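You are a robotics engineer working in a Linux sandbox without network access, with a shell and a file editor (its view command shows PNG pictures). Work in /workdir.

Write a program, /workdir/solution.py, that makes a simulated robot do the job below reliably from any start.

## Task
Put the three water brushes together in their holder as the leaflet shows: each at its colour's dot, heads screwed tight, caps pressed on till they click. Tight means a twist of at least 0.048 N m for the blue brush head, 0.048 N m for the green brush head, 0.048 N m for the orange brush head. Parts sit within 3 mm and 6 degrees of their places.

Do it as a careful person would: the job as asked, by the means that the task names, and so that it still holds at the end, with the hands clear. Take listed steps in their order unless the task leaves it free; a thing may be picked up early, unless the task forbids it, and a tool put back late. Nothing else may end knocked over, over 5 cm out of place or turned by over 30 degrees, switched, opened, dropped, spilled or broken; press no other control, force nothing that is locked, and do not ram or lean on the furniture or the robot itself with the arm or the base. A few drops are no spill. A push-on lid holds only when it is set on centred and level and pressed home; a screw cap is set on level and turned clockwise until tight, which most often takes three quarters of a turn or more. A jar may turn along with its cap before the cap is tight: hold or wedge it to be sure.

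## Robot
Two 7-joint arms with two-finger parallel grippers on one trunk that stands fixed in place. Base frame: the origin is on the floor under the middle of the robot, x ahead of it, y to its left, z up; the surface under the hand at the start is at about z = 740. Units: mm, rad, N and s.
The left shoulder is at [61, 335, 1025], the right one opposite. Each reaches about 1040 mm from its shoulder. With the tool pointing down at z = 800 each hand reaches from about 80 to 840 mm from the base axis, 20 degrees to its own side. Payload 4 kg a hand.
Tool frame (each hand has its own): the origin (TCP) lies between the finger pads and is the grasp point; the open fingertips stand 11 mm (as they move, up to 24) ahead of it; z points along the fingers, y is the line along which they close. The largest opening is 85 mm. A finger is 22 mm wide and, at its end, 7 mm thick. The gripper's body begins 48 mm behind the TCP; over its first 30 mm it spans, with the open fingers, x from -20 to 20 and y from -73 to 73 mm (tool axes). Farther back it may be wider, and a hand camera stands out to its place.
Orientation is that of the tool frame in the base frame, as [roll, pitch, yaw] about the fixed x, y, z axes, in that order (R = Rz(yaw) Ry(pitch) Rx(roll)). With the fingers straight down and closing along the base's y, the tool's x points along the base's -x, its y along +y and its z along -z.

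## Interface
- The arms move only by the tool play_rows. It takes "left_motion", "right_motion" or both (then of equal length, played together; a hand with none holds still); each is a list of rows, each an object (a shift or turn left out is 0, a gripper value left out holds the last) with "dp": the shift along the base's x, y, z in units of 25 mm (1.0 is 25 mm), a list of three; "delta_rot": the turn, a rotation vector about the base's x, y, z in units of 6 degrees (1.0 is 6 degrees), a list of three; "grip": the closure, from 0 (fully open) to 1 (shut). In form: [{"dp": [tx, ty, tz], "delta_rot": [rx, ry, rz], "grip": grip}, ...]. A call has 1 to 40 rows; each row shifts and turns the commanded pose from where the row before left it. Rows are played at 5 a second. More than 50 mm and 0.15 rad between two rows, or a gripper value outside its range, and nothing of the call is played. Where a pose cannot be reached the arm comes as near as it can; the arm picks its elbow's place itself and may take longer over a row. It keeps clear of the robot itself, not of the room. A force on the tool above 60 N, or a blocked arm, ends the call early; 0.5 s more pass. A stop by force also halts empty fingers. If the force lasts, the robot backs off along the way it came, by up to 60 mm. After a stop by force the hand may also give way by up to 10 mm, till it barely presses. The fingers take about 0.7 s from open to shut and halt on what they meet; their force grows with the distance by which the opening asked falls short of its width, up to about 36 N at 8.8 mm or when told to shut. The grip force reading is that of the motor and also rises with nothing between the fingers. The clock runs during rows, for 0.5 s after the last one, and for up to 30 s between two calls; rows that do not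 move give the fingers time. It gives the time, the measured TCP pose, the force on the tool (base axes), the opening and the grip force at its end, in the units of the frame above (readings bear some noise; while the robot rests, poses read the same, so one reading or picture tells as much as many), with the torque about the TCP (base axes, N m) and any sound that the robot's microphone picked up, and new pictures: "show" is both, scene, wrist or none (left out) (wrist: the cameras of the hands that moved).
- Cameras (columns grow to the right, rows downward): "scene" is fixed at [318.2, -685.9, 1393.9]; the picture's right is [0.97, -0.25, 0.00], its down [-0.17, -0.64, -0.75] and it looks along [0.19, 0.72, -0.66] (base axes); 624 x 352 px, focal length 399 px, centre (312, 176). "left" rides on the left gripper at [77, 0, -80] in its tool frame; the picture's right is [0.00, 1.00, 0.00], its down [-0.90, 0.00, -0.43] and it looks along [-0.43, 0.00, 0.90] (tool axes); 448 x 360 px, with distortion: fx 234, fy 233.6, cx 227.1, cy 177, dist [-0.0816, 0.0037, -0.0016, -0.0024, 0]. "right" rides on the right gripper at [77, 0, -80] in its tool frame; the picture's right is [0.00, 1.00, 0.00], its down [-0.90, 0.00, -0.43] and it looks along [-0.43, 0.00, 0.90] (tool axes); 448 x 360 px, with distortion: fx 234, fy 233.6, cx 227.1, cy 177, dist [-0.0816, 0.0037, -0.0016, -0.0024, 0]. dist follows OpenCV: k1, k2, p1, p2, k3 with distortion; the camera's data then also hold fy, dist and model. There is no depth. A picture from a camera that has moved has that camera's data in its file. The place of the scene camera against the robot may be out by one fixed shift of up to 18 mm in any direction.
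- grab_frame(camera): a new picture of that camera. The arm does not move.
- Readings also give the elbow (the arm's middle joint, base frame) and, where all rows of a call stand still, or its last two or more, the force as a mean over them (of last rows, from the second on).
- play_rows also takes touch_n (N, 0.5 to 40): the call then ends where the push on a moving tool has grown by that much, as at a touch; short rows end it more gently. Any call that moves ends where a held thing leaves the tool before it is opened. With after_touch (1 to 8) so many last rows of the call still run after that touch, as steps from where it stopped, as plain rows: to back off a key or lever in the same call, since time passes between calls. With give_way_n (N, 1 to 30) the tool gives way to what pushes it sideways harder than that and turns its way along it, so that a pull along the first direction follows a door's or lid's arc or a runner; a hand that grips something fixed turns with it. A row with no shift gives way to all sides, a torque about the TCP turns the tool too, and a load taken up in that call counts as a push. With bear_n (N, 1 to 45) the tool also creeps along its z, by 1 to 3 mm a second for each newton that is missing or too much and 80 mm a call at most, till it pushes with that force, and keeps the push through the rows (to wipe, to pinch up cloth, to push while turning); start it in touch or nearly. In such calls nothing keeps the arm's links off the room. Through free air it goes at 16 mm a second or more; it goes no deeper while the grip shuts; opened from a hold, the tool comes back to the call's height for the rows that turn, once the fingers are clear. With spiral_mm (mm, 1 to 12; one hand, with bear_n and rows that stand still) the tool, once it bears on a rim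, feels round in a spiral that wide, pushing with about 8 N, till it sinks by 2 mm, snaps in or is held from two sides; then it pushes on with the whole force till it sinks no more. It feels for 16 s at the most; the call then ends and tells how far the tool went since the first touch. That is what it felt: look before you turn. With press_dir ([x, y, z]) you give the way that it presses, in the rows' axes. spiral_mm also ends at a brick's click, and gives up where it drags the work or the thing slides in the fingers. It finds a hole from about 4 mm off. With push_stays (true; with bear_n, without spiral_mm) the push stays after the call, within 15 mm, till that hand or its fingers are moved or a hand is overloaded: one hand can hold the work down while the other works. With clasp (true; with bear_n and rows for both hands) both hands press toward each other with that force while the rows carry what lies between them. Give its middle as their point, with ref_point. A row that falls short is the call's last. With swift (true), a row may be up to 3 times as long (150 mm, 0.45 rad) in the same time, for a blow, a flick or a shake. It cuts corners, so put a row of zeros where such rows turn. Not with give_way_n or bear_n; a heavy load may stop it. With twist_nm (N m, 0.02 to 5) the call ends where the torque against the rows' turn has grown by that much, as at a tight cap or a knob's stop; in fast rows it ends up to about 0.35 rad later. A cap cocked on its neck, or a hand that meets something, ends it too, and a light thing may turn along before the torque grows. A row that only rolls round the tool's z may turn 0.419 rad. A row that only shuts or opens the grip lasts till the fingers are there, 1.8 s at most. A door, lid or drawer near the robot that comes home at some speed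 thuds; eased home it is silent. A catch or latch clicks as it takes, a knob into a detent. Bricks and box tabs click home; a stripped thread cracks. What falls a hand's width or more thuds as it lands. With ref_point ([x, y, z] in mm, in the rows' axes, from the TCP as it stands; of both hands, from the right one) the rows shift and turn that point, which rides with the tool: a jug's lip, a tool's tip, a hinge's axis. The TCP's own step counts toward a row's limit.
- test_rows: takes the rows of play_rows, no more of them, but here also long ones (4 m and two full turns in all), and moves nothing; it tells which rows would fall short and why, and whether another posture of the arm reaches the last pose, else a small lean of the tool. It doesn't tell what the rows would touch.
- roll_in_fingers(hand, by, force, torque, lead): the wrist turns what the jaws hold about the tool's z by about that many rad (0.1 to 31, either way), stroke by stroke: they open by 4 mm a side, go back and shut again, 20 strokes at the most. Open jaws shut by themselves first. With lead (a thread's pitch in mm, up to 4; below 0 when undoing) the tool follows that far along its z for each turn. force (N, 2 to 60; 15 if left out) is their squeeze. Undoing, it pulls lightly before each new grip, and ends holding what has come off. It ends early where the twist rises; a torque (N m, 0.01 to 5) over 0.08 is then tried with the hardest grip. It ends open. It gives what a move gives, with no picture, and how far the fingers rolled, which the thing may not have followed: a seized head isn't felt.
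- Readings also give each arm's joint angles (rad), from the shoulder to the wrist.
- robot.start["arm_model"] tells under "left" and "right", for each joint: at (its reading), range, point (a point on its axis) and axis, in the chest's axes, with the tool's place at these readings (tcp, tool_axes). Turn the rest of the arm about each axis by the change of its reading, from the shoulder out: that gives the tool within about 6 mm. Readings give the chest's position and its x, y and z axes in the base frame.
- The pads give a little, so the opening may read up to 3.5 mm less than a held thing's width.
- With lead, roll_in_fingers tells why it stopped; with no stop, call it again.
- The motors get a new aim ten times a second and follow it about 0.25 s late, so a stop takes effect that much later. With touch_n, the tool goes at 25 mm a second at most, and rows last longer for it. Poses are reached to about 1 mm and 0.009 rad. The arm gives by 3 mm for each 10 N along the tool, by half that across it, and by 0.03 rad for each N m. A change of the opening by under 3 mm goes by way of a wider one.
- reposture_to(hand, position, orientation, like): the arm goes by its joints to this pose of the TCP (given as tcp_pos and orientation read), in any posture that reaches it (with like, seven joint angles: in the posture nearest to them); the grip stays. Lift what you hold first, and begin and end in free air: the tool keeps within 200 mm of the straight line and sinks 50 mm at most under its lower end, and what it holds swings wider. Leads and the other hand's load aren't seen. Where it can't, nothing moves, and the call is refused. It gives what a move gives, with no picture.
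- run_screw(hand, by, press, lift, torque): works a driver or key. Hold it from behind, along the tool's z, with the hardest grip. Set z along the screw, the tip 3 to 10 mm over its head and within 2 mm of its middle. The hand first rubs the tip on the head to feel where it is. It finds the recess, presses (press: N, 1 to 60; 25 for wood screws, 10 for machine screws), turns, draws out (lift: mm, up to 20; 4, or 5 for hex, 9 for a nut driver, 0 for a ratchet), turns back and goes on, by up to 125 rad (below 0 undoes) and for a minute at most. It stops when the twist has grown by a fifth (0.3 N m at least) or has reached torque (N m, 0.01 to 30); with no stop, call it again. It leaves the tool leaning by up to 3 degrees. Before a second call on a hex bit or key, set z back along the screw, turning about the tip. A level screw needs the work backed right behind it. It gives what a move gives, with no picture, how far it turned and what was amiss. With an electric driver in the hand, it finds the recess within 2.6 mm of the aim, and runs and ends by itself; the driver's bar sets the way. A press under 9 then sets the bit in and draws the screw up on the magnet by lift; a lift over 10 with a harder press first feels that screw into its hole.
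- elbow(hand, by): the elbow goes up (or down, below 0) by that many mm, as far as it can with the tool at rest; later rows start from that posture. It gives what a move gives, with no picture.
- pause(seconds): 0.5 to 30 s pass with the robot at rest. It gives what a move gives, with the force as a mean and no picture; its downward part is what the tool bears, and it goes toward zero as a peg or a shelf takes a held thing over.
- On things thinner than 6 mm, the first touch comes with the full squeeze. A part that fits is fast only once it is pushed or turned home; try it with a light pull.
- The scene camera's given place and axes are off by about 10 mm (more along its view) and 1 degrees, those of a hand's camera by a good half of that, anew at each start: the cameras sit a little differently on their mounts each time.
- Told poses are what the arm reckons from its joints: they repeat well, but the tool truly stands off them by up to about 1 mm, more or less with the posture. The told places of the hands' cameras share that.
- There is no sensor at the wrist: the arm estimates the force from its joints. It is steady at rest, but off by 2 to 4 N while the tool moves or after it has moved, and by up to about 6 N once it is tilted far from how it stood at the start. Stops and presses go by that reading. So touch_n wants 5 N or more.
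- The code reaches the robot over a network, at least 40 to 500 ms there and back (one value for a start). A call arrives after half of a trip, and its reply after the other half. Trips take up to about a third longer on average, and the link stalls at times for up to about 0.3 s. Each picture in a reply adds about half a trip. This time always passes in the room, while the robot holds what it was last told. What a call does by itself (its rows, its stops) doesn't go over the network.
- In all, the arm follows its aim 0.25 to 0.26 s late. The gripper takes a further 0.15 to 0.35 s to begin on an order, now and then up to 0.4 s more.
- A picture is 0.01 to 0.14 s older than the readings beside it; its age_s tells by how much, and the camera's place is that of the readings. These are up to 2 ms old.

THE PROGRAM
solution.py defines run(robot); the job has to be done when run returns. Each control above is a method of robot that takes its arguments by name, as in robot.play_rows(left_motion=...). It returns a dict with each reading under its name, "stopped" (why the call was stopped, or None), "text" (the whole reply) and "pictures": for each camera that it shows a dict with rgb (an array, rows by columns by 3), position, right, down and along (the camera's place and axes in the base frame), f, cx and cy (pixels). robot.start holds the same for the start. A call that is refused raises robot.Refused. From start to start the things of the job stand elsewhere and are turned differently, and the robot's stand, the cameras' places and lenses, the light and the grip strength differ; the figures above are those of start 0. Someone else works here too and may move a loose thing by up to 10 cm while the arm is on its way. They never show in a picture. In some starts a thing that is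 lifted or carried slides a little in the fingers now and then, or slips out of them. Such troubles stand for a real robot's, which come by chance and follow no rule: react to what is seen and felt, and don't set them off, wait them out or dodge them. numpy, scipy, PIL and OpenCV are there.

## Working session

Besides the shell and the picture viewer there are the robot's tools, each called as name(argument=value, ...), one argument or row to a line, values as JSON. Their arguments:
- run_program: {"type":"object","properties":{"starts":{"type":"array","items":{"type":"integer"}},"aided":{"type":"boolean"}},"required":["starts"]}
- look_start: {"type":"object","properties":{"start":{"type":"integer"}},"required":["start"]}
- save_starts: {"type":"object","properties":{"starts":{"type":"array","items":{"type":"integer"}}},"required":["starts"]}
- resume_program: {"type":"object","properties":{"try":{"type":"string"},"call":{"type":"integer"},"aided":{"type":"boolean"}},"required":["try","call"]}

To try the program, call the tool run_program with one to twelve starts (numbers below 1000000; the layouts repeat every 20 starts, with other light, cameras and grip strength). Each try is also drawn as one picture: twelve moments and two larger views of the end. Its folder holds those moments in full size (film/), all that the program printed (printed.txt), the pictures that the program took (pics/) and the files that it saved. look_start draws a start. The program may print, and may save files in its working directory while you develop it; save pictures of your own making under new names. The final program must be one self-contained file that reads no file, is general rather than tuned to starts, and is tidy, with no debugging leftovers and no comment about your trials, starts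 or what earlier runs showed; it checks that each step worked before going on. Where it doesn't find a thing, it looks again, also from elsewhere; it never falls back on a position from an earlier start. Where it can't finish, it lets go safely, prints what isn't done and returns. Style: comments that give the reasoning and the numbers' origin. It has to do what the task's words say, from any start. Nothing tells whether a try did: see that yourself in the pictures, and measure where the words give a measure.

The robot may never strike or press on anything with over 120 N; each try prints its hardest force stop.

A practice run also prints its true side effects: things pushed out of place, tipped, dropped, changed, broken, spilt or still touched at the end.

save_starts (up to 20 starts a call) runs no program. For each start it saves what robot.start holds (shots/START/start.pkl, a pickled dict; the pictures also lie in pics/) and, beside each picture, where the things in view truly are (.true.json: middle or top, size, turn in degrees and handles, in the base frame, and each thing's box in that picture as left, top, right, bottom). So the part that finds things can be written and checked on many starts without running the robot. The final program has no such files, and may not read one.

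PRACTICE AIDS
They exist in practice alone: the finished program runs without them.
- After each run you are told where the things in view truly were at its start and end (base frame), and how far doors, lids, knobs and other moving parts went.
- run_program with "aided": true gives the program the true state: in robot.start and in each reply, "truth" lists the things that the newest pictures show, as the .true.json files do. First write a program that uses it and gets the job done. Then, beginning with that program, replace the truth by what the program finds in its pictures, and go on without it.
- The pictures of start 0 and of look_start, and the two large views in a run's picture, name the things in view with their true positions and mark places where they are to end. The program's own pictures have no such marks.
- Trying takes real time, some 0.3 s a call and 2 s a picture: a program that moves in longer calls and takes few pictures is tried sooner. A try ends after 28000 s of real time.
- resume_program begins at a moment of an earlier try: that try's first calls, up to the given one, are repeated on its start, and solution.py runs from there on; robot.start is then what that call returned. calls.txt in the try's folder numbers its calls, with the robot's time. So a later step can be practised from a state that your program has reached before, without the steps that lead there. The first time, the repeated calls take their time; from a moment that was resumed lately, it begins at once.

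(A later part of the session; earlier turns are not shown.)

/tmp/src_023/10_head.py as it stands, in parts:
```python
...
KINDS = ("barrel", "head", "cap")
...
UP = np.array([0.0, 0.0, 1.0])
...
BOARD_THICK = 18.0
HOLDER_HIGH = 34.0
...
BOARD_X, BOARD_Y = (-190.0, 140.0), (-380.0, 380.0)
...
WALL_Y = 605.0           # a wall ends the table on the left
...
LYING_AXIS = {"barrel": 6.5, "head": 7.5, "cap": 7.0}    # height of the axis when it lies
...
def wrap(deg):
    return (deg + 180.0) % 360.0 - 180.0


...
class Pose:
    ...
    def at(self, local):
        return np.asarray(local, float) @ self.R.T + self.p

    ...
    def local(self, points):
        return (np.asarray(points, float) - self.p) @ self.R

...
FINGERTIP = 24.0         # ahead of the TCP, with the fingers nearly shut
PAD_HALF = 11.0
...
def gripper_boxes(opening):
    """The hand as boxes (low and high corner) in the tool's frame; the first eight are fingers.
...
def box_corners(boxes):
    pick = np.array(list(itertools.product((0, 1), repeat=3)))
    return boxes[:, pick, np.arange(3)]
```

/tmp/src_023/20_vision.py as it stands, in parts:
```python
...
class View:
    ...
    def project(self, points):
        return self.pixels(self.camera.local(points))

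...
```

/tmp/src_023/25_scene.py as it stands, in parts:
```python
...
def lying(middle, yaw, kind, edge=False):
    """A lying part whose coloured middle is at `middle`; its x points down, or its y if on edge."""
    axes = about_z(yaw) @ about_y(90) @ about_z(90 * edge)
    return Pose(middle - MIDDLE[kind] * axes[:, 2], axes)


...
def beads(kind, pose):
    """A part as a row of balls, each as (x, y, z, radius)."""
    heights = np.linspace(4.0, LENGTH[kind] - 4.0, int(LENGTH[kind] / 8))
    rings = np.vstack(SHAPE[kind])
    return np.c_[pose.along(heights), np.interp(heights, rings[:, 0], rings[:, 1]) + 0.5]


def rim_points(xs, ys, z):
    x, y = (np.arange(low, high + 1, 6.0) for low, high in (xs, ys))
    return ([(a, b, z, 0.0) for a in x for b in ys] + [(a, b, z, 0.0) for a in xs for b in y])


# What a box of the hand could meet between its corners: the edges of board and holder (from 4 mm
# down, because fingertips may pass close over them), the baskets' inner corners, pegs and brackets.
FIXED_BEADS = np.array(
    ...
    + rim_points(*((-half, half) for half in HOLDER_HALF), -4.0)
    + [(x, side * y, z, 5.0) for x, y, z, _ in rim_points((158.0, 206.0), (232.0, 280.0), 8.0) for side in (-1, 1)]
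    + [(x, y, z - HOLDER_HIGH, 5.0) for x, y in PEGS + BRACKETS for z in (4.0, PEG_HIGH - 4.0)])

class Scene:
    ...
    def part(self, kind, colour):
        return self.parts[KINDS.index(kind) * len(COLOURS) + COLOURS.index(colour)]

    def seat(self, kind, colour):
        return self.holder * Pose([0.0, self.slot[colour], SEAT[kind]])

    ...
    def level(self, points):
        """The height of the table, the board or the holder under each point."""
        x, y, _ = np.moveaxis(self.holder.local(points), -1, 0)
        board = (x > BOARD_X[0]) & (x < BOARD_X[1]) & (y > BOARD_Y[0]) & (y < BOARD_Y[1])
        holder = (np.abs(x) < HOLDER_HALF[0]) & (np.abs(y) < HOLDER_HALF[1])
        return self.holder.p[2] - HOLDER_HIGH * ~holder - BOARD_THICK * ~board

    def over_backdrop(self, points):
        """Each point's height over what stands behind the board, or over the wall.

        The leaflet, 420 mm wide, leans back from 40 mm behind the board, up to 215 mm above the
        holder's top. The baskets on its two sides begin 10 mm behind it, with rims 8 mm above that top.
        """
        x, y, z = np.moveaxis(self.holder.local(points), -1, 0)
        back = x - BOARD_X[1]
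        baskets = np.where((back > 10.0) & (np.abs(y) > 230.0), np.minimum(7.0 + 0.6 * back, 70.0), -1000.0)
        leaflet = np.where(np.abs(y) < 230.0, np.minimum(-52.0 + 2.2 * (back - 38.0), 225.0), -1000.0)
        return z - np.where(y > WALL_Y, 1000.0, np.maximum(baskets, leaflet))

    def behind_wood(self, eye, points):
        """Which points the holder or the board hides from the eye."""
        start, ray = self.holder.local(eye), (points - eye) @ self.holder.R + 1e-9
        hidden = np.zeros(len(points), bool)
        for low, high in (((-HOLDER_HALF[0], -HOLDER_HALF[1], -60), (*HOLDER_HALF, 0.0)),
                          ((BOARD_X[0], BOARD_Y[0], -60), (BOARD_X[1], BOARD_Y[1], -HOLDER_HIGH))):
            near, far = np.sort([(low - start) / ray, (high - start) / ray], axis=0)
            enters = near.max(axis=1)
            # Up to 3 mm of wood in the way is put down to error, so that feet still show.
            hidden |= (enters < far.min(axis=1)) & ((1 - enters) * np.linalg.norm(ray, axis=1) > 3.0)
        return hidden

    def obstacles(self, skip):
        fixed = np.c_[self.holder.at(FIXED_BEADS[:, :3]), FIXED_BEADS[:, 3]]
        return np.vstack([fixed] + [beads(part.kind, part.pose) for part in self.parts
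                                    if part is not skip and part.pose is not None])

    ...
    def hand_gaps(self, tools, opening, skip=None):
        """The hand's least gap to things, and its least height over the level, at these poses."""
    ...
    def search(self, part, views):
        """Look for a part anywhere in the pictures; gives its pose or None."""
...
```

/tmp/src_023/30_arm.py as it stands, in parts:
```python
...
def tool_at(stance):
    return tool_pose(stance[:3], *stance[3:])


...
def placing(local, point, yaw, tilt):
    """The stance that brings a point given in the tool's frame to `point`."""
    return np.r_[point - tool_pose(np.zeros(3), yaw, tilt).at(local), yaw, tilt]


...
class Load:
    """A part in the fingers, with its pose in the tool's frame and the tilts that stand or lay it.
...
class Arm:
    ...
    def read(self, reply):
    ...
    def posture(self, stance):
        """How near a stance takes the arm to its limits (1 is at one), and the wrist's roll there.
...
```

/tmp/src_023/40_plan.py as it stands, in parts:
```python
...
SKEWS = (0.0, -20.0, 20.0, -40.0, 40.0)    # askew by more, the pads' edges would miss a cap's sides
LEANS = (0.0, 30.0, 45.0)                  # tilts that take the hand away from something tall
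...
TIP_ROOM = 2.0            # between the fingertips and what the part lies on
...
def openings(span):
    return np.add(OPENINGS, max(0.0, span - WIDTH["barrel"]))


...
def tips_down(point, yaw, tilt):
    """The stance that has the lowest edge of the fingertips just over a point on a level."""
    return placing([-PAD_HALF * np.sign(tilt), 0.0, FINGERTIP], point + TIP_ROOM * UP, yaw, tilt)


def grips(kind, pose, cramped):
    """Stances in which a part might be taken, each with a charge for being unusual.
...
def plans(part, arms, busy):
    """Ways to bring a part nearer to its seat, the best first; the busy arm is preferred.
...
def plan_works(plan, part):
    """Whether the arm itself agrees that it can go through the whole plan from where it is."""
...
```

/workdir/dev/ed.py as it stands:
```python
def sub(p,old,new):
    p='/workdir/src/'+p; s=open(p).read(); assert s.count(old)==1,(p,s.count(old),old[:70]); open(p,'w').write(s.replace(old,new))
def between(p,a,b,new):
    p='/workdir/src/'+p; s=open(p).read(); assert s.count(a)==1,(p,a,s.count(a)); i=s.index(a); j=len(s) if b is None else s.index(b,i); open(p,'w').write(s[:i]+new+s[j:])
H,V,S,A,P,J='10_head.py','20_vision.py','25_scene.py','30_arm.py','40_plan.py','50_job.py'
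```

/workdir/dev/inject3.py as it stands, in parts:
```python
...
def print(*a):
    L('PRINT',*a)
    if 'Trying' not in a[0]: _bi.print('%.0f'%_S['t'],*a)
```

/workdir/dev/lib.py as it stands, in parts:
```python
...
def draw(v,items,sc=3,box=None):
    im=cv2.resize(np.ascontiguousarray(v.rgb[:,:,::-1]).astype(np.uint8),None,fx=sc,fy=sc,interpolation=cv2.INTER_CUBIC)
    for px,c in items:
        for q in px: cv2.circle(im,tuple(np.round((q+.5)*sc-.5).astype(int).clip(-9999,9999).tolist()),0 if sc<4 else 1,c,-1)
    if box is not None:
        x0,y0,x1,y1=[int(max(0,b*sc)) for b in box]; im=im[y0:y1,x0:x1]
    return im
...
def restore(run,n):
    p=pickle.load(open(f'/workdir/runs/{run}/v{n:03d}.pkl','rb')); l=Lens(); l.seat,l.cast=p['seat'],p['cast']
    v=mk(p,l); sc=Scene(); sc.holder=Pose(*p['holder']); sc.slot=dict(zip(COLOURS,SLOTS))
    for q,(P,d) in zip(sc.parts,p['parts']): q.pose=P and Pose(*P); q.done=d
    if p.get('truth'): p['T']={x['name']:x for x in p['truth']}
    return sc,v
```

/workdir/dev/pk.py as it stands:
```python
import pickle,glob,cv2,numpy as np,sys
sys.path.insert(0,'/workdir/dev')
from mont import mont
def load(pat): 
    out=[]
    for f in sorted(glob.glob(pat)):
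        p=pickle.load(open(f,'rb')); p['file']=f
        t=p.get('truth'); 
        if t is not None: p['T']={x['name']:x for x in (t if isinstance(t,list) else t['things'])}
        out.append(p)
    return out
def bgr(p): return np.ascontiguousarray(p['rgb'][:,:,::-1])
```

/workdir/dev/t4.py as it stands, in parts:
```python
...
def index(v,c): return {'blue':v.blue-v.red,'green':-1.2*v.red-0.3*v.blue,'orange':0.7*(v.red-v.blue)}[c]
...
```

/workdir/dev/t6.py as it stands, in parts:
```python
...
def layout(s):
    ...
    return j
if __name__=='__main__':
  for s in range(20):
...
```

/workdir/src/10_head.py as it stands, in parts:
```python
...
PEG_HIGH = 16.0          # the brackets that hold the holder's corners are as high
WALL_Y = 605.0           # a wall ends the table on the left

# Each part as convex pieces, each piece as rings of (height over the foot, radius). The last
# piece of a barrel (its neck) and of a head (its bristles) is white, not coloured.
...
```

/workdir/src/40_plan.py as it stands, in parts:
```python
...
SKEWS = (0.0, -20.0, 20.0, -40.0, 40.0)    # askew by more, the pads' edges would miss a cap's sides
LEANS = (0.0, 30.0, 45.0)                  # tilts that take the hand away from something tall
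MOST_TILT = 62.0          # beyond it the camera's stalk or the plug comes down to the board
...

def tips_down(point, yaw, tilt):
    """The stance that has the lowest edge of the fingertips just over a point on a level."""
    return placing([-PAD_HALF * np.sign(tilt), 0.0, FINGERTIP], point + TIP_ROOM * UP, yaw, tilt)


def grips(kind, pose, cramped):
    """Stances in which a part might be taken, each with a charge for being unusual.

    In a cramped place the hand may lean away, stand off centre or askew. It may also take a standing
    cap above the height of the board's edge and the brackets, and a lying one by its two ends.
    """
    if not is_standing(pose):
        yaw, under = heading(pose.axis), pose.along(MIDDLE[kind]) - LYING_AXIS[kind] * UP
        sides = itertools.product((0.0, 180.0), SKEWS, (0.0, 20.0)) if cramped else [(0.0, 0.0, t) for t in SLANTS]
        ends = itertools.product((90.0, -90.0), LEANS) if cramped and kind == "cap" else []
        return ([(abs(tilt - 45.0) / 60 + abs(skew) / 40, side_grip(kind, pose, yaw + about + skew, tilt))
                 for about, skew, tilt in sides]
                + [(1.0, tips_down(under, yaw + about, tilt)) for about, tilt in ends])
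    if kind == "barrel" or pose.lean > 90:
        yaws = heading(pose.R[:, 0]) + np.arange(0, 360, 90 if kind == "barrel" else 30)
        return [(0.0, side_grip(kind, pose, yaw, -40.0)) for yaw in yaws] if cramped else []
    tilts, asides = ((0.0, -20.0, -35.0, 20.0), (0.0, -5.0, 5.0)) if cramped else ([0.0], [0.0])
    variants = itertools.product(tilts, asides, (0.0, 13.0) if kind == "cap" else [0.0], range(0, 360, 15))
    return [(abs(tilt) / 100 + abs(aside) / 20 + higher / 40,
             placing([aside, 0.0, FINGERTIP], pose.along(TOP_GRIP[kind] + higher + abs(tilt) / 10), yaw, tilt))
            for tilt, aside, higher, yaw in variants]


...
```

```bash
cd /workdir; ls runs/023_start113 runs/023_start113/film; ls runs/023_start113/pics | wc -l; cat dev/lib.py; cat dev/t28.py
```

```text
runs/023_start113:
calls.txt
film
film.png
pics
printed.txt
solution.py

runs/023_start113/film:
00_0s.png
01_47s.png
02_80s.png
03_129s.png
04_206s.png
05_285s.png
06_499s.png
07_746s.png
08_919s.png
09_1129s.png
10_1322s.png
11_1614s.png
290
import sys,glob,time; sys.path.insert(0,'/workdir/dev')
import os
from pk import *
for f in sorted(glob.glob('/workdir/src/[1-2]*.py')): exec(compile(open(f).read(),f,'exec'))
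np.set_printoptions(suppress=True,precision=2,linewidth=200)
def mk(p,lens):
    v=View(p,lens,Pose(p["tcp"],p["R"]) if "tcp" in p else None,p.get("width",0)); v.p=p; return v
def calib(ps,verbose=False):
    lens=Lens(); vs=[]; ev=[]; first=None
    for p in ps:
        v=mk(p,lens); g=spot_holder(v,792)
        if g is None: 
            if verbose: print('no holder',p['file'])
            continue
        if first is None: learn_cast(v,g[0]); first=g=spot_holder(v,792)
        vs.append(v); ev.append(g[2])
    H,w=calibrate(vs,ev,Pose(first[0].p,about_z(heading(first[0].R[:,0]))))
    return lens,H,first[1],w,vs,ev
def draw(v,items,sc=3,box=None):
    im=cv2.resize(np.ascontiguousarray(v.rgb[:,:,::-1]).astype(np.uint8),None,fx=sc,fy=sc,interpolation=cv2.INTER_CUBIC)
    for px,c in items:
        for q in px: cv2.circle(im,tuple(np.round((q+.5)*sc-.5).astype(int).clip(-9999,9999).tolist()),0 if sc<4 else 1,c,-1)
    if box is not None:
        x0,y0,x1,y1=[int(max(0,b*sc)) for b in box]; im=im[y0:y1,x0:x1]
    return im
def true_pose(t,kind):
    c=np.array(t['centre'],float); ft=t['foot_top_z']
    if t['tilt']<20:
        return Pose([c[0],c[1],ft[0]],about_z(t['yaw']+90))
    R=about_z(t['yaw']+90)@about_y(90)
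    return Pose(np.r_[c[:2],(ft[0]+ft[1])/2]-R[:,2]*LENGTH[kind]/2,R)
def lens_of(s,cam):
    c=pickle.load(open('/workdir/dev/cal.pkl','rb'))[s,cam]; l=Lens(); l.seat,l.cast=c[0],c[1]; return l,Pose(c[2],c[3])
def crop(v,kind,P,sc=6,pad=6,extra=[]):
    allp=outline(v,kind,P)[1]; px=v.project(P.at(np.vstack(PIECES[kind])))
    tip=v.project(P.at([[0,0,LENGTH[kind]]]))
    return draw(v,[(allp,(255,0,255)),(tip,(0,0,255))]+extra,sc,np.r_[px.min(0)-pad,px.max(0)+pad])
def restore(run,n):
    p=pickle.load(open(f'/workdir/runs/{run}/v{n:03d}.pkl','rb')); l=Lens(); l.seat,l.cast=p['seat'],p['cast']
    v=mk(p,l); sc=Scene(); sc.holder=Pose(*p['holder']); sc.slot=dict(zip(COLOURS,SLOTS))
    for q,(P,d) in zip(sc.parts,p['parts']): q.pose=P and Pose(*P); q.done=d
    if p.get('truth'): p['T']={x['name']:x for x in p['truth']}
    return sc,v
exec(open('/workdir/dev/t6.py').read().split("if __name__")[0])
import collections
from multiprocessing import Pool
def job(a):
    zone,kind,i=a; rng=np.random.default_rng(i); j=layout(i%20); sc=j.scene
    for q in sc.parts:
        if KINDS.index(q.kind)<KINDS.index(kind) or (q.kind==kind and q.colour=='orange'): q.pose=sc.seat(q.kind,q.colour); q.done=True
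    p=sc.part(kind,'green')
    for _ in range(3000):
        x,y=(rng.uniform(147,195),rng.uniform(-215,215)) if zone=='strip' else (rng.choice([-1,1])*rng.uniform(35,62),rng.uniform(-100,100))
        m=sc.holder.at([x,y,0]); m[2]=sc.level(m)+LYING_AXIS[kind]; pose=lying(m,rng.uniform(0,360),kind)
        g,h=sc.part_gaps(p,[pose]); e=sc.holder.local(pose.along([0,LENGTH[kind]]))
        if h>-1 and g>-1 and (e[:,0].min()>146 and e[:,0].max()<198 if zone=='strip' else np.abs(e[:,0]).min()>33): break
    else: return zone,kind,'-'
    p.pose=pose
    pl=next((pl for pl in plans(p,j.arms,j.arms[kind!='barrel']) if plan_works(pl,p)),None)
    return zone,kind,'none' if pl is None else 'shove%d'%pl.grip[4] if pl.purpose=='shove' else 'ends' if Load(p,tool_at(pl.grip)).width>40 else 'skew' if Load(p,tool_at(pl.grip)).span>17 else 'side'
with Pool(2) as P: r=collections.Counter(P.map(job,[(z,k,i) for z in ('strip','wall') for k in KINDS[1:] for i in range(40)]))
for z in ('strip','wall'):
    for k in KINDS: print(z,k,{c[2]:n for c,n in r.items() if c[:2]==(z,k)})
```

View /workdir/runs/023_start113/film.png

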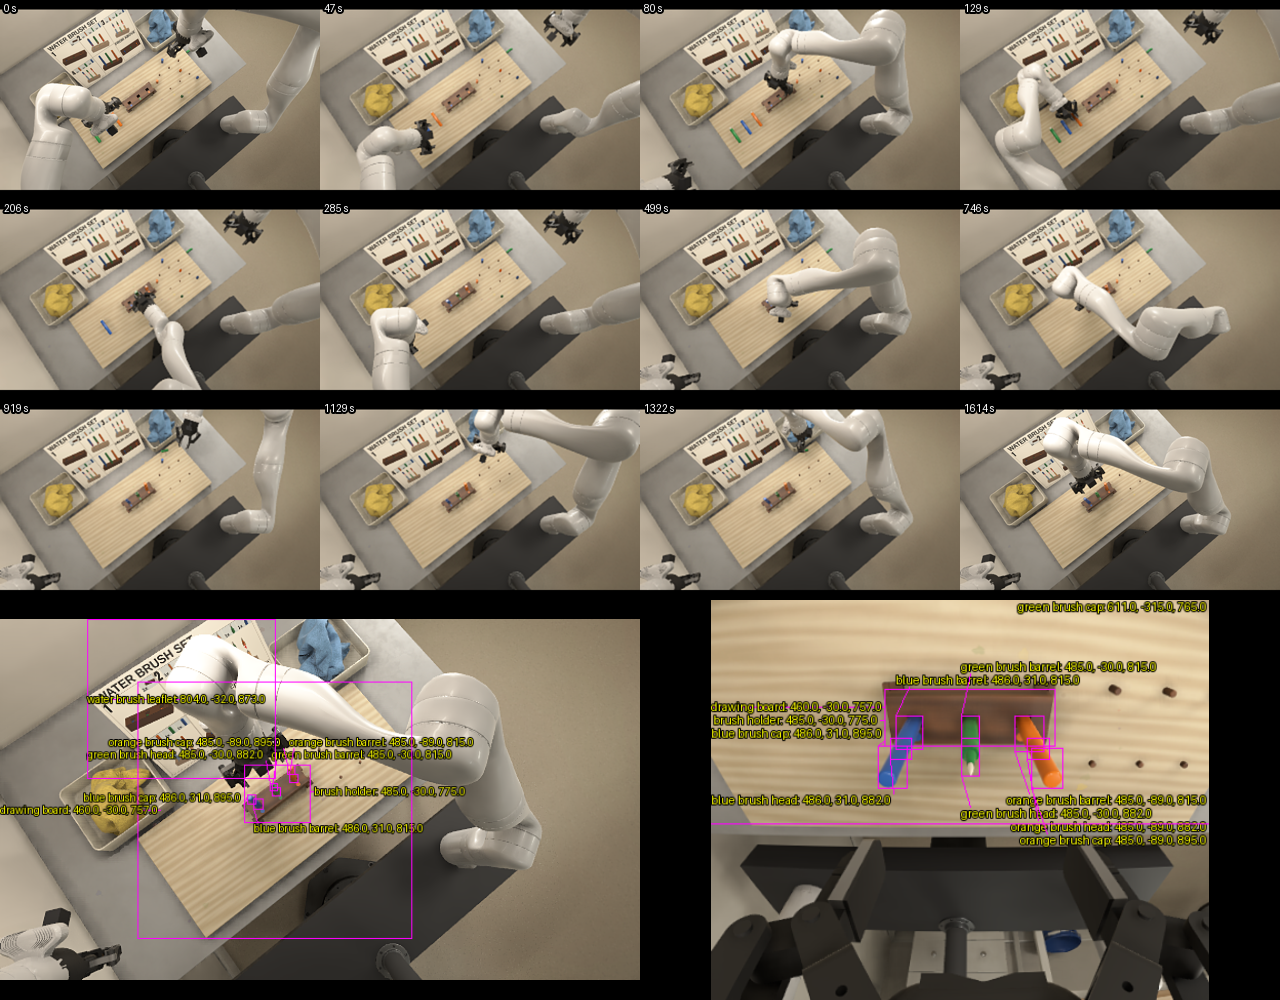

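```bash
cd /workdir; cat > dev/t33.py <<'E'
exec(open('/workdir/dev/t6.py').read().split("if __name__")[0])
np.set_printoptions(precision=1)
j=layout(13); sc=j.scene
for q in sc.parts:
    if q.name not in('green cap','blue cap'): q.pose=sc.seat(q.kind,q.colour); q.done=True
p=sc.part('cap','green'); p.pose=lying(np.array([611,-315,765.]),66,'cap')
arm=j.arms[1]
for cr in (False,True):
  for ch,g in grips('cap',p.pose,cr):
    op=openings(Load(p,tool_at(g)).span)
    print(cr,g,'strain %.2f'%arm.posture(g)[0],[np.round(sc.hand_gaps([tool_at(g)],o,p),1).tolist() for o in op])
print([ (pl.purpose,plan_works(pl,p)) for pl in plans(p,j.arms,arm)])
E
python3 dev/t33.py; python3 - <<'E'
import json,glob
for s in range(20):
    T={}
    for f in glob.glob(f'/workdir/shots/{s}/pics/*.true.json'):
        t=json.load(open(f)); t=t if isinstance(t,list) else t['things']
        for x in t: T[x['name']+str(x['centre'][1]>0)]=x
    h=[v for k,v in T.items() if 'holder' in k][0]['centre']
    print(s,[(k[:6],v['centre'][0]-h[0],v['centre'][1]-h[1],v.get('size'),v.get('foot_top_z')) for k,v in T.items() if 'basket' in k or 'shirt' in k])
E
```

```text
False [ 619.3 -296.5  781.5   66.    60. ] strain 1.08 [[-86.5, 2.0], [-86.5, 2.0]]
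False [ 617.6 -300.1  783.9   66.    50. ] strain 0.77 [[-47.3, 2.0], [-47.3, 2.0]]
False [ 615.9 -304.   785.5   66.    40. ] strain 0.53 [[-41.6, 2.0], [-39.8, 2.0]]
False [ 614.  -308.2  786.3   66.    30. ] strain 0.40 [[-39.0, 2.0], [-37.2, 2.0]]
True [ 611. -315.  784.   66.    0.] strain 0.20 [[-45.1, 2.0], [-33.1, 2.0]]
True [ 612.2 -312.4  786.3   66.    20. ] strain 0.37 [[-36.7, 2.0], [-35.0, 2.0]]
True [ 611. -315.  784.   46.    0.] strain 0.40 [[-45.1, 2.0], [-33.3, 2.0]]
True [ 611.  -311.7  786.4   46.    20. ] strain 0.44 [[-35.0, 2.0], [-33.9, 2.0]]
True [ 611. -315.  784.   86.    0.] strain 0.01 [[-45.4, 2.0], [-33.3, 2.0]]
True [ 613.4 -312.8  786.4   86.    20. ] strain 0.20 [[-46.6, 2.0], [-44.9, 2.0]]
True [ 611. -315.  784.   26.    0.] strain 0.48 [[-41.6, 2.0], [-29.9, 2.0]]
True [ 610.1 -310.9  786.4   26.    20. ] strain 0.68 [[-29.9, 2.1], [-29.9, 2.1]]
True [ 611. -315.  784.  106.    0.] strain 0.00 [[-48.0, 2.0], [-47.1, 2.0]]
True [ 614.7 -312.9  786.4  106.    20. ] strain 0.14 [[-47.9, 2.1], [-47.0, 2.1]]
True [ 611. -315.  784.  246.    0.] strain 0.00 [[-45.1, 2.0], [-33.1, 2.0]]
True [ 609.8 -317.6  786.3  246.    20. ] strain 0.00 [[-38.7, 2.0], [-25.3, 2.0]]
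True [ 611. -315.  784.  226.    0.] strain 0.00 [[-45.1, 2.0], [-33.3, 2.0]]
True [ 611.  -318.3  786.4  226.    20. ] strain 0.01 [[-40.6, 2.0], [-39.7, 2.0]]
True [ 611. -315.  784.  266.    0.] strain 0.00 [[-45.4, 2.0], [-33.3, 2.0]]
True [ 608.6 -317.2  786.4  266.    20. ] strain 0.00 [[-36.7, 2.0], [-32.8, 2.0]]
True [ 611. -315.  784.  206.    0.] strain 0.00 [[-41.6, 2.0], [-29.9, 2.0]]
True [ 611.9 -319.1  786.4  206.    20. ] strain 0.20 [[-40.2, 2.1], [-39.1, 2.1]]
True [ 611. -315.  784.  286.    0.] strain 0.00 [[-48.0, 2.0], [-47.1, 2.0]]
True [ 607.3 -317.1  786.4  286.    20. ] strain 0.07 [[-44.6, 2.1], [-43.5, 2.1]]
True [ 611. -315.  784.  156.    0.] strain 0.00 [[-40.7, 2.0], [-29.1, 2.0]]
True [ 608.7 -314.   786.3  156.    30. ] strain 0.16 [[-36.9, 2.0], [-35.9, 2.0]]
True [ 602.6 -311.3  784.7  156.    45. ] strain 0.44 [[-30.4, 2.0], [-27.9, 2.0]]
True [ 611. -315.  784.  -24.    0.] strain 0.26 [[-40.7, 2.0], [-29.1, 2.0]]
True [ 613.3 -316.   786.3  -24.    30. ] strain 0.73 [[-32.2, 2.0], [-32.2, 2.0]]
True [ 619.4 -318.7  784.7  -24.    45. ] strain 1.52 [[-55.4, 2.0], [-55.4, 2.0]]
[]
0 []
1 [('blue p', 266.0, -361.0, None, None), ('washin', 260.0, -350.0, [236.0, 204.0, 60.0], [740.0, 800.0])]
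2 [('blue p', 266.0, -361.0, None, None)]
3 [('yellow', 254.0, 361.0, None, None), ('washin', 260.0, 350.0, [236.0, 204.0, 60.0], [740.0, 800.0]), ('blue p', 266.0, -361.0, None, None), ('washin', 260.0, -350.0, [236.0, 204.0, 60.0], [740.0, 800.0])]
4 [('blue p', 266.0, -361.0, None, None), ('washin', 260.0, -350.0, [236.0, 204.0, 60.0], [740.0, 800.0])]
5 [('blue p', 266.0, -361.0, None, None), ('washin', 260.0, -350.0, [236.0, 204.0, 60.0], [740.0, 800.0]), ('yellow', 254.0, 361.0, None, None), ('washin', 260.0, 350.0, [236.0, 204.0, 60.0], [740.0, 800.0])]
6 [('yellow', 255.0, 361.0, None, None)]
7 []
8 [('blue p', 265.0, -361.0, None, None), ('washin', 260.0, -350.0, [236.0, 204.0, 60.0], [740.0, 800.0]), ('yellow', 255.0, 361.0, None, None), ('washin', 260.0, 350.0, [236.0, 204.0, 60.0], [740.0, 800.0])]
9 [('blue p', 266.0, -361.0, None, None), ('washin', 260.0, -350.0, [236.0, 204.0, 60.0], [740.0, 800.0]), ('yellow', 254.0, 361.0, None, None), ('washin', 260.0, 350.0, [236.0, 204.0, 60.0], [740.0, 800.0])]
10 [('yellow', 255.0, 361.0, None, None), ('washin', 260.0, 350.0, [236.0, 204.0, 60.0], [740.0, 800.0]), ('blue p', 265.0, -361.0, None, None), ('washin', 260.0, -350.0, [236.0, 204.0, 60.0], [740.0, 800.0])]
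11 [('blue p', 265.0, -361.0, None, None), ('washin', 260.0, -350.0, [236.0, 204.0, 60.0], [740.0, 800.0]), ('yellow', 255.0, 361.0, None, None), ('washin', 260.0, 350.0, [236.0, 204.0, 60.0], [740.0, 800.0])]
12 []
13 [('blue p', 265.0, -361.0, None, None), ('washin', 260.0, -350.0, [236.0, 204.0, 60.0], [740.0, 800.0])]
14 []
15 [('blue p', 265.0, -361.0, None, None), ('washin', 260.0, -350.0, [236.0, 204.0, 60.0], [740.0, 800.0])]
16 []
17 [('yellow', 254.0, 361.0, None, None), ('washin', 260.0, 350.0, [236.0, 204.0, 60.0], [740.0, 800.0])]
18 [('blue p', 266.0, -361.0, None, None), ('washin', 260.0, -350.0, [236.0, 204.0, 60.0], [740.0, 800.0])]
19 [('blue p', 265.0, -361.0, None, None), ('yellow', 255.0, 361.0, None, None), ('washin', 260.0, -350.0, [236.0, 204.0, 60.0], [740.0, 800.0]), ('washin', 260.0, 350.0, [236.0, 204.0, 60.0], [740.0, 800.0])]
```

```bash
cd /workdir; python3 - <<'E'
import glob,re
for d in sorted(glob.glob('runs/0*_start*')):
    try: L=open(d+'/log.txt').read().split('\n')
    except: continue
    h=None
    for i,l in enumerate(L):
        m=re.search(r'CAL \w+ .*?\] \[\s*([\d.-]+)\s+([\d.-]+)',l)
        if m: h=(float(m.group(1)),float(m.group(2)))
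        m=re.search(r'PRINT Trying again: the (\w+ \w+) slipped out',l)
        if m and h:
            inj=any('INJECT' in x for x in L[max(0,i-6):i])
            if inj: continue
            st=[re.search(r'\. [lr] \[(.*?)\]',x) for x in L[max(0,i-6):i]]; st=[list(map(float,s.group(1).split())) for s in st if s][-2:]
            f=None
            for x in L[i:i+400]:
                mm=re.search(r'SEARCH '+m.group(1)+r' .*?array\(\[(.*?)\]\), (\d+)',x)
                if mm: f=[float(v) for v in mm.group(1).split(',')]+[int(mm.group(2))]; break
            rel=lambda p:[round(p[0]-h[0]),round(p[1]-h[1]),round(p[2]-792)]+[round(v) for v in p[3:]]
            print(d[5:],l.split()[0],m.group(1),*[rel(s) for s in st],'->',f and rel(f))
E
grep -n "slip\|left the" runs/023_start113/calls.txt | head; sed -n 1,5p runs/023_start113/calls.txt | cut -c1-200
```

```text
014_start35 917.5 blue cap [103, -282, 0, -450, 0] [16, 2, 202, -458, 0] -> [46, -125, -26, 90]
014_start35 1077.2 blue cap [-12, -239, 0, -630, 0] [-5, -6, 201, -622, 0] -> [-7, -124, -12, 0]
015_start50 630.4 green cap [-15, -271, -4, 810, 0] [-14, -270, 200, 810, 0] -> [-26, -269, -13, 0]
015_start59 772.0 blue cap [68, -176, -2, 540, 0] [19, -8, 199, 544, 0] -> [71, -86, -28, 90]
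016_start62 861.5 blue head [-15, -152, -4, 630, 20] [-11, -200, 61, 660, 20] -> [-15, -187, -25, 90]
017_start74 611.5 green head [69, -18, 60, -151, -1] [71, -23, 52, -150, 0] -> [23, 13, 7, 90]
019_start80 1056.3 orange cap [108, -163, -1, -30, 0] [0, -60, 179, -20, 0] -> [82, 30, -26, 90]
019_start92 508.9 green head [-136, -183, -5, 210, 40] [-134, -182, 75, 191, 33] -> [-134, -184, -26, 90]
019_start92 555.6 green head [-127, -176, 75, 103, 15] [-125, -172, 75, 66, 2] -> [-130, -157, -26, 90]
020_start103 662.5 orange cap [82, -145, -3, 195, 0] [-2, -60, 177, 188, 0] -> [170, -192, -46, 90]
021_start61 501.6 green head [-88, -118, 74, 83, -7] [37, -133, 73, 35, -22] -> [-20, -130, -27, 90]
021_start66 303.8 orange head [-24, -186, -8, 114, 40] [-35, -188, 74, 102, 31] -> [-28, -185, -27, 90]
021_start66 1115.2 green cap [72, 238, 173, 255, 0] [32, 102, 174, 251, 0] -> [120, 73, -28, 90]
021_start66 1233.3 green cap [-23, 124, 101, -384, -14] [-90, 120, 72, -360, -50] -> [-39, 112, -28, 90]
021_start66 1494.4 blue cap [36, -197, 150, -646, 8] [41, -170, 150, -590, 13] -> [18, -119, -27, 90]
022_start66 882.6 orange cap [-79, -24, 68, 660, -40] [-79, -25, 6, 660, -40] -> [-65, -48, -28, 90]
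1 0.3 s test_rows
2 3.8 s play_rows
3 4.2 s test_rows
4 5.6 s play_rows
5 7.2 s play_rows
```

```bash
cd /workdir; grep -E "LOOK|CONF|SEARCH" runs/020_start103/log.txt | awk '$1>662 && $1<760' | cut -c1-150 | head -20; cat > dev/t34.py <<'E'
exec(open('/workdir/dev/lib.py').read())
ims=[]
for n in map(int,sys.argv[2:]):
    sc,v=restore(sys.argv[1],n)
    rim=sc.holder.at([(x,y,z) for x,y,z,_ in rim_points((158.,362.),(-468.,-232.),8.)])
    foot=sc.holder.at([(x,y,z) for x,y,z,_ in rim_points((178.,342.),(-448.,-252.),-52.)])
    leaf=sc.holder.at([(178,y,-52) for y in range(-210,211,6)])
    ims.append(draw(v,[(v.project(rim),(255,0,255)),(v.project(foot),(0,0,255)),(v.project(leaf),(255,0,0))],2))
cv2.imwrite('/tmp/a.png',np.hstack(ims))
E
```

```text
 666.0    LOOK 43
 666.0    SEARCH orange cap [v43] None None
 670.3    LOOK 44
 670.3    SEARCH orange cap [v43,v44] None None
 673.8    LOOK 45
 673.8    SEARCH orange cap [v43,v44,v45] (array([ 655.4, -172.3,  745.7]), 90, '0.91') None
 686.1   LOOK 46
 690.9    LOOK 47
 692.5    LOOK 48
 692.5    SEARCH orange cap [v47,v48] (array([ 655.3, -172.1,  745.7]), 90, '0.95') None
 707.4    LOOK 49
 710.4    LOOK 50
 710.4    SEARCH orange cap [v49,v50] (array([ 655.5, -174.1,  745.7]), 90, '0.95') None
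 723.0    LOOK 51
 726.1    LOOK 52
 726.1    SEARCH orange cap [v51,v52] (array([ 655.5, -174.1,  745.7]), 90, '0.95') None
 738.7    LOOK 53
 741.8    LOOK 54
 741.8    SEARCH orange cap [v53,v54] (array([ 655.6, -174.2,  745.7]), 90, '0.95') None
 754.0    LOOK 55
```

```bash
cd /workdir; python3 dev/t34.py 020_start103 46 47; grep -E "CAL" runs/020_start103/log.txt | cut -c1-150
```

```text
  28.9  CAL left [ 0.4 -0.4 -7.4 -0.3 -0.2 -0.4] [485.1  22.1 791. ] -0.06 None
  72.1  CAL right [-1.7  3.2 -7.1 -0.5 -0.   0. ] [485.2  19.3 790.7] -0.36 None
```

View /tmp/a.png

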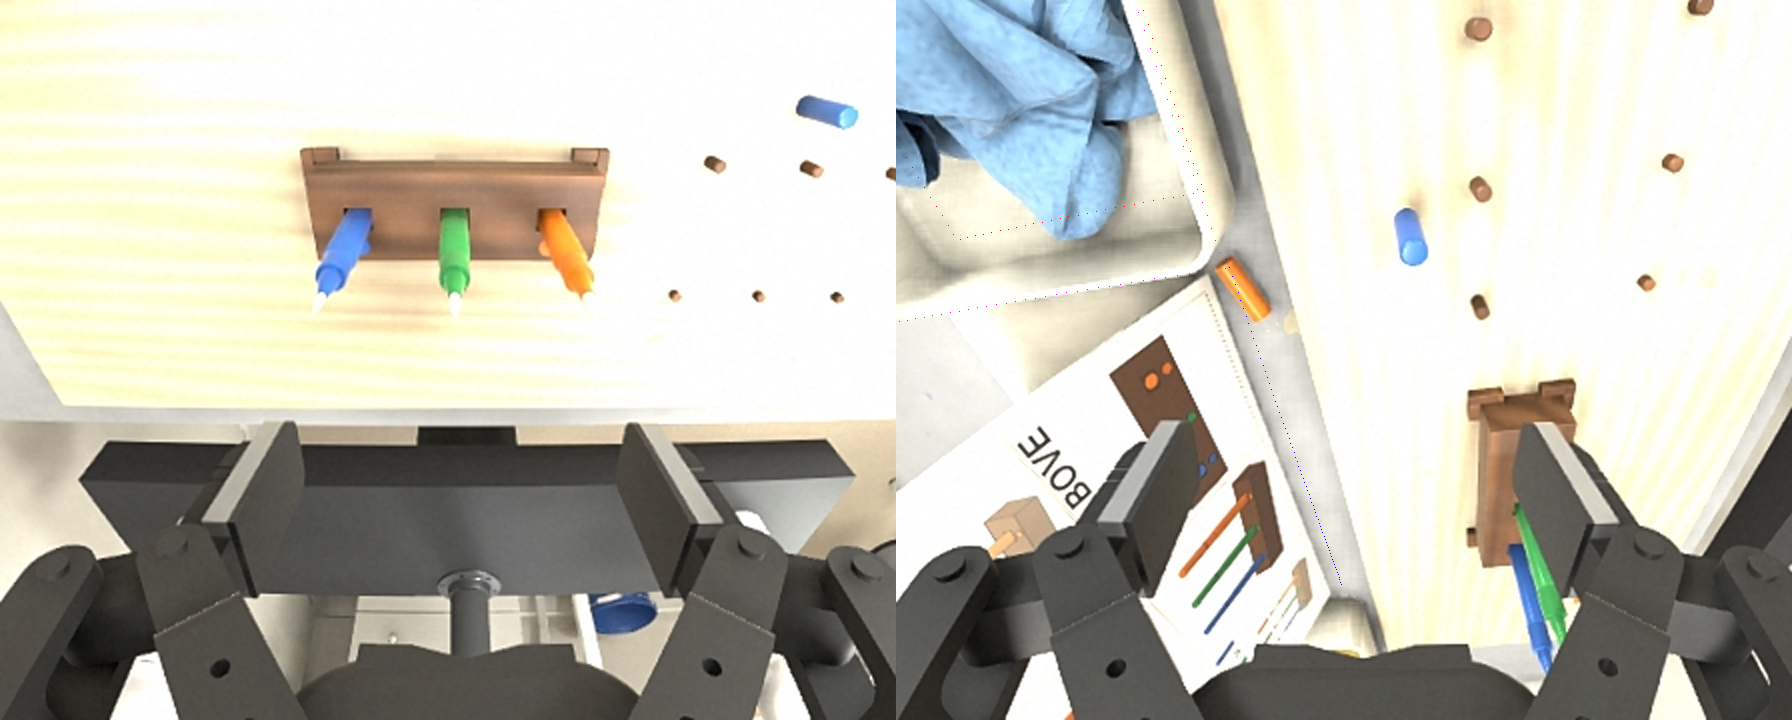

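```bash
cd /workdir; cat > dev/t35.py <<'E'
exec(open('/workdir/dev/t6.py').read().split("if __name__")[0])
import collections
from multiprocessing import Pool
Z={'margin':((100,138),(-375,375)),'strip':((147,190),(-230,230)),'bstrip':((147,160),(230,400)),'wall':((-62,62),(-125,125)),'board':((-185,100),(-375,200)),'side':((-150,150),(-470,-387))}
def label(p,pl):
    return 'none' if pl is None else 'shove' if pl.purpose=='shove' else 'ends' if Load(p,tool_at(pl.grip)).width>40 else 'skew' if Load(p,tool_at(pl.grip)).span>17 else 'side'
def setup(i,kind):
    j=layout(i%20); sc=j.scene
    for q in sc.parts:
        if KINDS.index(q.kind)<KINDS.index(kind) or (q.kind==kind and q.colour=='orange'): q.pose=sc.seat(q.kind,q.colour); q.done=True
    return j,sc,sc.part(kind,'green')
def job(a):
    zone,kind,i=a; rng=np.random.default_rng(i); j,sc,p=setup(i,kind)
    for _ in range(3000):
        x,y=rng.uniform(*Z[zone][0]),rng.uniform(*Z[zone][1]); yaw=rng.uniform(0,360)
        m=sc.holder.at([x,y,0]); m[2]=sc.level(m)+LYING_AXIS[kind]; pose=lying(m,yaw,kind)
        if sc.level(m)>780: continue
        b=beads(kind,pose); e=sc.holder.local(b[:,:3]); ob=sc.obstacles(p); ob=ob[ob[:,2]<795]
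        if (b[:,2]-b[:,3]-sc.level(b[:,:3])).min()>-1.5 and (cdist(b[:,:3],ob[:,:3])-b[:,3:]-ob[:,3]).min()>-1 and np.all(e[:,0]<np.where(np.abs(e[:,1])>235,163,185)): break
    else: return zone,kind,'-',None
    p.pose=pose
    pl=next((pl for pl in plans(p,j.arms,j.arms[kind!='barrel']) if plan_works(pl,p)),None)
    return zone,kind,label(p,pl),(round(x),round(y),round(yaw)%180)
if __name__=='__main__':
    for i,m,yaw in ((13,[611,-315,765.],66),(3,[655,-172,747.],101),(0,[696,133,747.],133),(1,[647,89,747.],81)):
        j,sc,p=setup(i,'cap'); p.pose=lying(np.array(m),yaw,'cap'); pl=next((pl for pl in plans(p,j.arms,j.arms[1]) if plan_works(pl,p)),None); print(i,label(p,pl),pl and (round(pl.cost,1),pl.grip))
    zs=sys.argv[2:] or list(Z); N=int(sys.argv[1])
    with Pool(os.cpu_count()) as P: R=P.map(job,[(z,k,i) for z in zs for k in KINDS[1:] for i in range(N)],1)
    for z in zs:
        for k in KINDS[1:]: print(z,k,dict(collections.Counter(r[2] for r in R if r[:2]==(z,k))),[r[3] for r in R if r[:3]==(z,k,'none')][:7])
E
nproc; python3 - <<'E'
exec(open('dev/ed.py').read())
sub(H,'''WALL_Y = 605.0           # a wall ends the table on the left
''','''WALL_Y = 605.0           # a wall ends the table on the left
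BASKET_X, BASKET_Y, BASKET_RIM = 158.0, 232.0, 8.0      # the inner front corner of a basket on each side
''')
sub(S,'''# What a box of the hand could meet between its corners: the edges of board and holder (from 4 mm
# down, because fingertips may pass close over them), the baskets' inner corners, pegs and brackets.''','''# What a box of the hand could meet between its corners: the edges of board and holder (from 4 mm
# down, because fingertips may pass close over them), the baskets' rims, the pegs and the brackets.''')
sub(S,'''    + [(x, side * y, z, 5.0) for x, y, z, _ in rim_points((158.0, 206.0), (232.0, 280.0), 8.0) for side in (-1, 1)]
''','''    + [(BASKET_X + x, side * (BASKET_Y + y), BASKET_RIM + z, 5.0)
       for x, y, z, _ in rim_points((5.0, 101.0), (5.0, 233.0), -5.0) for side in (-1, 1)]
''')
between(S,'''    def over_backdrop(self, points):''','''    def behind_wood''','''    def backdrop_gaps(self, points):
        """Each point's gap to what stands behind the board, or to the wall.

        The leaflet, 420 mm wide, leans back from 40 mm behind the board, up to 215 mm above the
        holder's top. The baskets on its two sides hold shirts that may bulge over their rims.
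        """
        x, y, z = np.moveaxis(self.holder.local(points), -1, 0)
        shirts = BASKET_RIM + np.clip(0.4 * (x - BASKET_X), 0.0, 30.0)
        leaflet = np.minimum(2.2 * (x - BOARD_X[1] - 38.0) - HOLDER_HIGH - BOARD_THICK, 225.0)
        return np.min([np.max([BASKET_X - x, BASKET_Y - np.abs(y), z - shirts], axis=0),
                       np.maximum(np.abs(y) - 225.0, z - leaflet), WALL_Y - y], axis=0)

''')
s=open('src/'+S).read(); open('src/'+S,'w').write(s.replace('over_backdrop','backdrop_gaps'))
E
grep -n over_backdrop src/*; time OMP_NUM_THREADS=1 python3 dev/t35.py 30
```

```text
2
13 side (np.float64(3.3), array([ 610., -318.,  786.,  246.,   20.]))
3 none None
0 skew (np.float64(4.7), array([696., 137., 768., 173.,  20.]))
1 none None
margin head {'none': 4, 'side': 24, 'skew': 2} [(124, -173, 15), (124, 298, 99), (133, 266, 112), (132, 289, 96)]
margin cap {'side': 25, 'ends': 4, 'none': 1} [(133, 266, 112)]
strip head {'none': 28, 'skew': 2} [(173, 106, 16), (161, 133, 109), (158, -93, 113), (151, -121, 108), (155, 50, 74), (176, 170, 82), (170, -72, 133)]
strip cap {'side': 3, 'none': 21, 'skew': 5, 'ends': 1} [(169, 207, 52), (158, -93, 113), (151, -121, 108), (166, 133, 174), (159, -205, 138), (170, -72, 133), (174, 183, 99)]
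bstrip head {'none': 30} [(158, 236, 83), (151, 364, 109), (148, 332, 82), (148, 270, 108), (150, 348, 97), (156, 378, 82), (156, 286, 65)]
bstrip cap {'none': 30} [(158, 236, 83), (151, 364, 109), (150, 281, 113), (148, 270, 108), (149, 334, 74), (160, 341, 84), (147, 396, 118)]
wall head {'skew': 5, 'none': 11, 'side': 11, 'shove': 3} [(1, 113, 52), (-51, 25, 82), (-51, -66, 108), (-27, -112, 138), (57, -73, 118), (-46, 0, 37), (-40, -38, 83)]
wall cap {'skew': 3, 'none': 10, 'ends': 5, 'side': 12} [(56, -47, 152), (-51, -66, 108), (-11, -114, 18), (46, -53, 37), (-40, -38, 83), (41, -35, 73), (35, 26, 76)]
board head {'side': 28, 'skew': 1, 'none': 1} [(38, -27, 76)]
board cap {'side': 27, 'ends': 1, 'none': 1, 'skew': 1} [(38, -27, 76)]
side head {'side': 23, 'shove': 1, 'skew': 2, 'none': 4} [(137, -453, 118), (109, -399, 112), (-125, -390, 23), (106, -397, 96)]
side cap {'side': 25, 'shove': 1, 'skew': 2, 'none': 2} [(137, -453, 118), (109, -399, 112)]
real	1m59.611s
user	3m51.624s
sys	0m0.330s
```

```bash
cd /workdir; python3 - <<'E'
exec(open('dev/ed.py').read())
sub(P,'''LEANS = (0.0, 30.0, 45.0)                  # tilts that take the hand away from something tall''',
'''LEANS = (0.0, 20.0, -12.0, -25.0, 32.0, 45.0)      # tilts that take the hand away from something tall''')
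between(P,'''def tips_down(point, yaw, tilt):''','''def grips(''','''def tips_down(point, yaw, tilt):
    """The stance that has the fingertips just over a point on a level; if tilted, their lower half."""
    aside = PAD_HALF * np.clip(tilt / 35.0, -1.0, 1.0)
    height = TIP_ROOM + (PAD_HALF - abs(aside)) * np.sin(np.radians(abs(tilt)))
    return placing([-aside, 0.0, FINGERTIP], point + height * UP, yaw, tilt)


''')
sub(P,'''itertools.product((0.0, 180.0), SKEWS, (0.0, 20.0)) if cramped''','''itertools.product((0.0, 180.0), SKEWS, LEANS) if cramped''')
E
time OMP_NUM_THREADS=1 python3 dev/t35.py 30 margin strip wall side
```

```text
13 side (np.float64(3.1), array([ 608., -323.,  786.,  246.,   32.]))
3 none None
0 skew (np.float64(3.7), array([691., 138., 769., 173.,  32.]))
1 ends (np.float64(4.0), array([643.,  90., 768., 171.,  32.]))
margin head {'none': 3, 'side': 23, 'skew': 4} [(124, -173, 15), (133, 266, 112), (132, 289, 96)]
margin cap {'side': 25, 'ends': 3, 'shove': 1, 'skew': 1} []
strip head {'none': 26, 'skew': 4} [(173, 106, 16), (161, 133, 109), (158, -93, 113), (151, -121, 108), (155, 50, 74), (176, 170, 82), (170, -72, 133)]
strip cap {'side': 4, 'none': 18, 'skew': 7, 'ends': 1} [(169, 207, 52), (158, -93, 113), (151, -121, 108), (159, -205, 138), (170, -72, 133), (174, 183, 99), (161, 224, 115)]
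wall head {'side': 13, 'none': 10, 'skew': 5, 'shove': 2} [(1, 113, 52), (-51, 25, 82), (-51, -66, 108), (-27, -112, 138), (57, -73, 118), (-40, -38, 83), (41, -35, 73)]
wall cap {'skew': 5, 'side': 14, 'ends': 4, 'none': 7} [(-51, -66, 108), (-11, -114, 18), (46, -53, 37), (-40, -38, 83), (41, -35, 73), (35, 26, 76), (-40, 2, 123)]
side head {'side': 26, 'shove': 1, 'none': 3} [(137, -453, 118), (109, -399, 112), (-125, -390, 23)]
side cap {'side': 25, 'ends': 1, 'skew': 2, 'none': 2} [(137, -453, 118), (109, -399, 112)]
real	2m1.688s
user	3m56.050s
sys	0m0.286s
```

```bash
cd /workdir; cat > dev/t36.py <<'E'
exec(open('/workdir/dev/t35.py').read().split("if __name__")[0])
np.set_printoptions(precision=0)
def why(i,kind,x,y,yaw):
    j,sc,p=setup(i,kind); m=sc.holder.at([x,y,0]); m[2]=sc.level(m)+LYING_AXIS[kind]; p.pose=lying(m,yaw,kind); arm=j.arms[y<0]; R=[]
    for ch,g in grips(kind,p.pose,True):
        o=openings(Load(p,tool_at(g)).span)[1]; gap,h=sc.hand_gaps([tool_at(g)],o,p); c=tool_at(g).at(box_corners(gripper_boxes(o)))
        b=sc.backdrop_gaps(c).min(1)
        R.append((min(gap-1,h-1),f'yaw {wrap(g[3]):.0f} t {g[4]:.0f} op {o:.0f} strain {arm.posture(g)[0]:.2f} gap {gap:.1f} h {h:.1f} back {b.min():.1f} box {b.argmin()}'))
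    print((x,y,yaw)); [print('   ',r[1]) for r in sorted(R,reverse=True)[:4]]
    print('   ',[(pl.purpose,plan_works(pl,p)) for pl in plans(p,j.arms,arm)][:3])
for a in eval(sys.argv[1]): why(3,'cap',*a)
E
python3 dev/t36.py "[(158,-93,113),(151,-121,108),(170,-72,133),(170,-192,101),(174,183,99),(170,0,90),(-51,-66,108),(46,-53,37)]"
```

```text
Traceback (most recent call last):
  File "/workdir/dev/t36.py", line 1, in <module>
    exec(open('/workdir/dev/t35.py').read().split("if __name__")[0])
    ~~~~^^^^^^^^^^^^^^^^^^^^^^^^^^^^^^^^^^^^^^^^^^^^^^^^^^^^^^^^^^^^
  File "<string>", line 1
    exec(open('/workdir/dev/t6.py').read().split("
                                                 ^
SyntaxError: unterminated string literal (detected at line 1)
```

```bash
cd /workdir; sed -i '1s/.*/exec(open("\/workdir\/dev\/t35.py").read().split("\\nif __name__")[0])/' dev/t36.py; python3 dev/t36.py "[(158,-93,113),(151,-121,108),(170,-72,133),(170,-192,101),(174,183,99),(170,0,90),(-51,-66,108),(46,-53,37)]"
```

```text
(158, -93, 113)
    yaw 23 t -25 op 48 strain 0.20 gap -1.2 h 0.1 back -1.2 box 0
    yaw -157 t 32 op 48 strain 0.20 gap 0.0 h -1.3 back 0.1 box 1
    yaw -157 t 20 op 48 strain 0.00 gap -1.7 h 1.0 back -1.7 box 1
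    yaw 153 t 32 op 43 strain 0.05 gap -3.0 h -1.7 back -3.0 box 0
    []
(151, -121, 108)
    yaw 18 t -25 op 48 strain 0.17 gap 0.0 h -13.1 back 18.6 box 8
    yaw -162 t 32 op 48 strain 0.20 gap 0.0 h -13.3 back 19.4 box 9
    yaw 148 t 45 op 43 strain 0.35 gap -7.5 h -13.6 back 16.9 box 0
    yaw -162 t 45 op 48 strain 0.36 gap 0.0 h -13.8 back 28.1 box 9
    []
(170, -72, 133)
    yaw 173 t 45 op 43 strain 0.33 gap -8.0 h 2.8 back -0.6 box 8
    yaw 173 t 32 op 43 strain 0.00 gap -10.3 h 2.4 back -10.3 box 8
    yaw 133 t 45 op 22 strain 0.24 gap -10.8 h -6.6 back -10.8 box 0
    yaw 153 t 45 op 29 strain 0.26 gap -11.1 h 2.3 back -11.1 box 0
    []
(170, -192, 101)
    yaw -169 t 45 op 48 strain 0.37 gap -12.0 h 2.0 back -12.0 box 5
    yaw 11 t -12 op 48 strain 0.40 gap -12.2 h 2.0 back -12.2 box 8
    yaw -169 t 20 op 48 strain 0.02 gap -12.6 h 2.0 back -12.6 box 15
    yaw 11 t -25 op 48 strain 0.17 gap -12.7 h 2.0 back -12.7 box 8
    []
(174, 183, 99)
    yaw -171 t 45 op 48 strain 0.40 gap -15.7 h 2.0 back -15.7 box 9
    yaw 9 t 0 op 48 strain 0.40 gap -21.8 h 2.0 back -21.8 box 17
    yaw 9 t -12 op 48 strain 0.20 gap -24.3 h 2.0 back -24.3 box 8
    yaw -171 t 32 op 48 strain 0.06 gap -24.6 h 2.0 back -24.6 box 9
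    []
(170, 0, 90)
    yaw 0 t -12 op 48 strain 0.20 gap -7.6 h 2.0 back -7.6 box 8
    yaw -180 t 45 op 48 strain 0.29 gap -8.0 h 2.0 back 0.9 box 8
    yaw -180 t 32 op 48 strain 0.00 gap -8.0 h 2.0 back -8.0 box 8
    yaw 0 t 0 op 48 strain 0.58 gap -8.4 h 2.0 back -8.4 box 17
    []
(-51, -66, 108)
    yaw -162 t 45 op 48 strain 0.79 gap -3.0 h 2.0 back 186.4 box 1
    yaw 18 t -12 op 48 strain 0.07 gap -5.0 h 2.0 back 164.7 box 17
    yaw -162 t 20 op 48 strain 0.04 gap -7.5 h 2.0 back 165.3 box 15
    yaw 18 t 0 op 48 strain 0.23 gap -8.0 h 2.0 back 156.9 box 13
    []
(46, -53, 37)
    yaw 177 t -25 op 43 strain 0.60 gap -2.4 h 2.2 back 76.3 box 15
    yaw -3 t 32 op 43 strain 0.83 gap -4.8 h 2.4 back 101.4 box 13
    yaw 177 t 0 op 43 strain 0.00 gap -8.0 h 2.0 back 105.1 box 12
    yaw -3 t 0 op 43 strain 0.20 gap -8.0 h 2.0 back 105.1 box 12
    []
```

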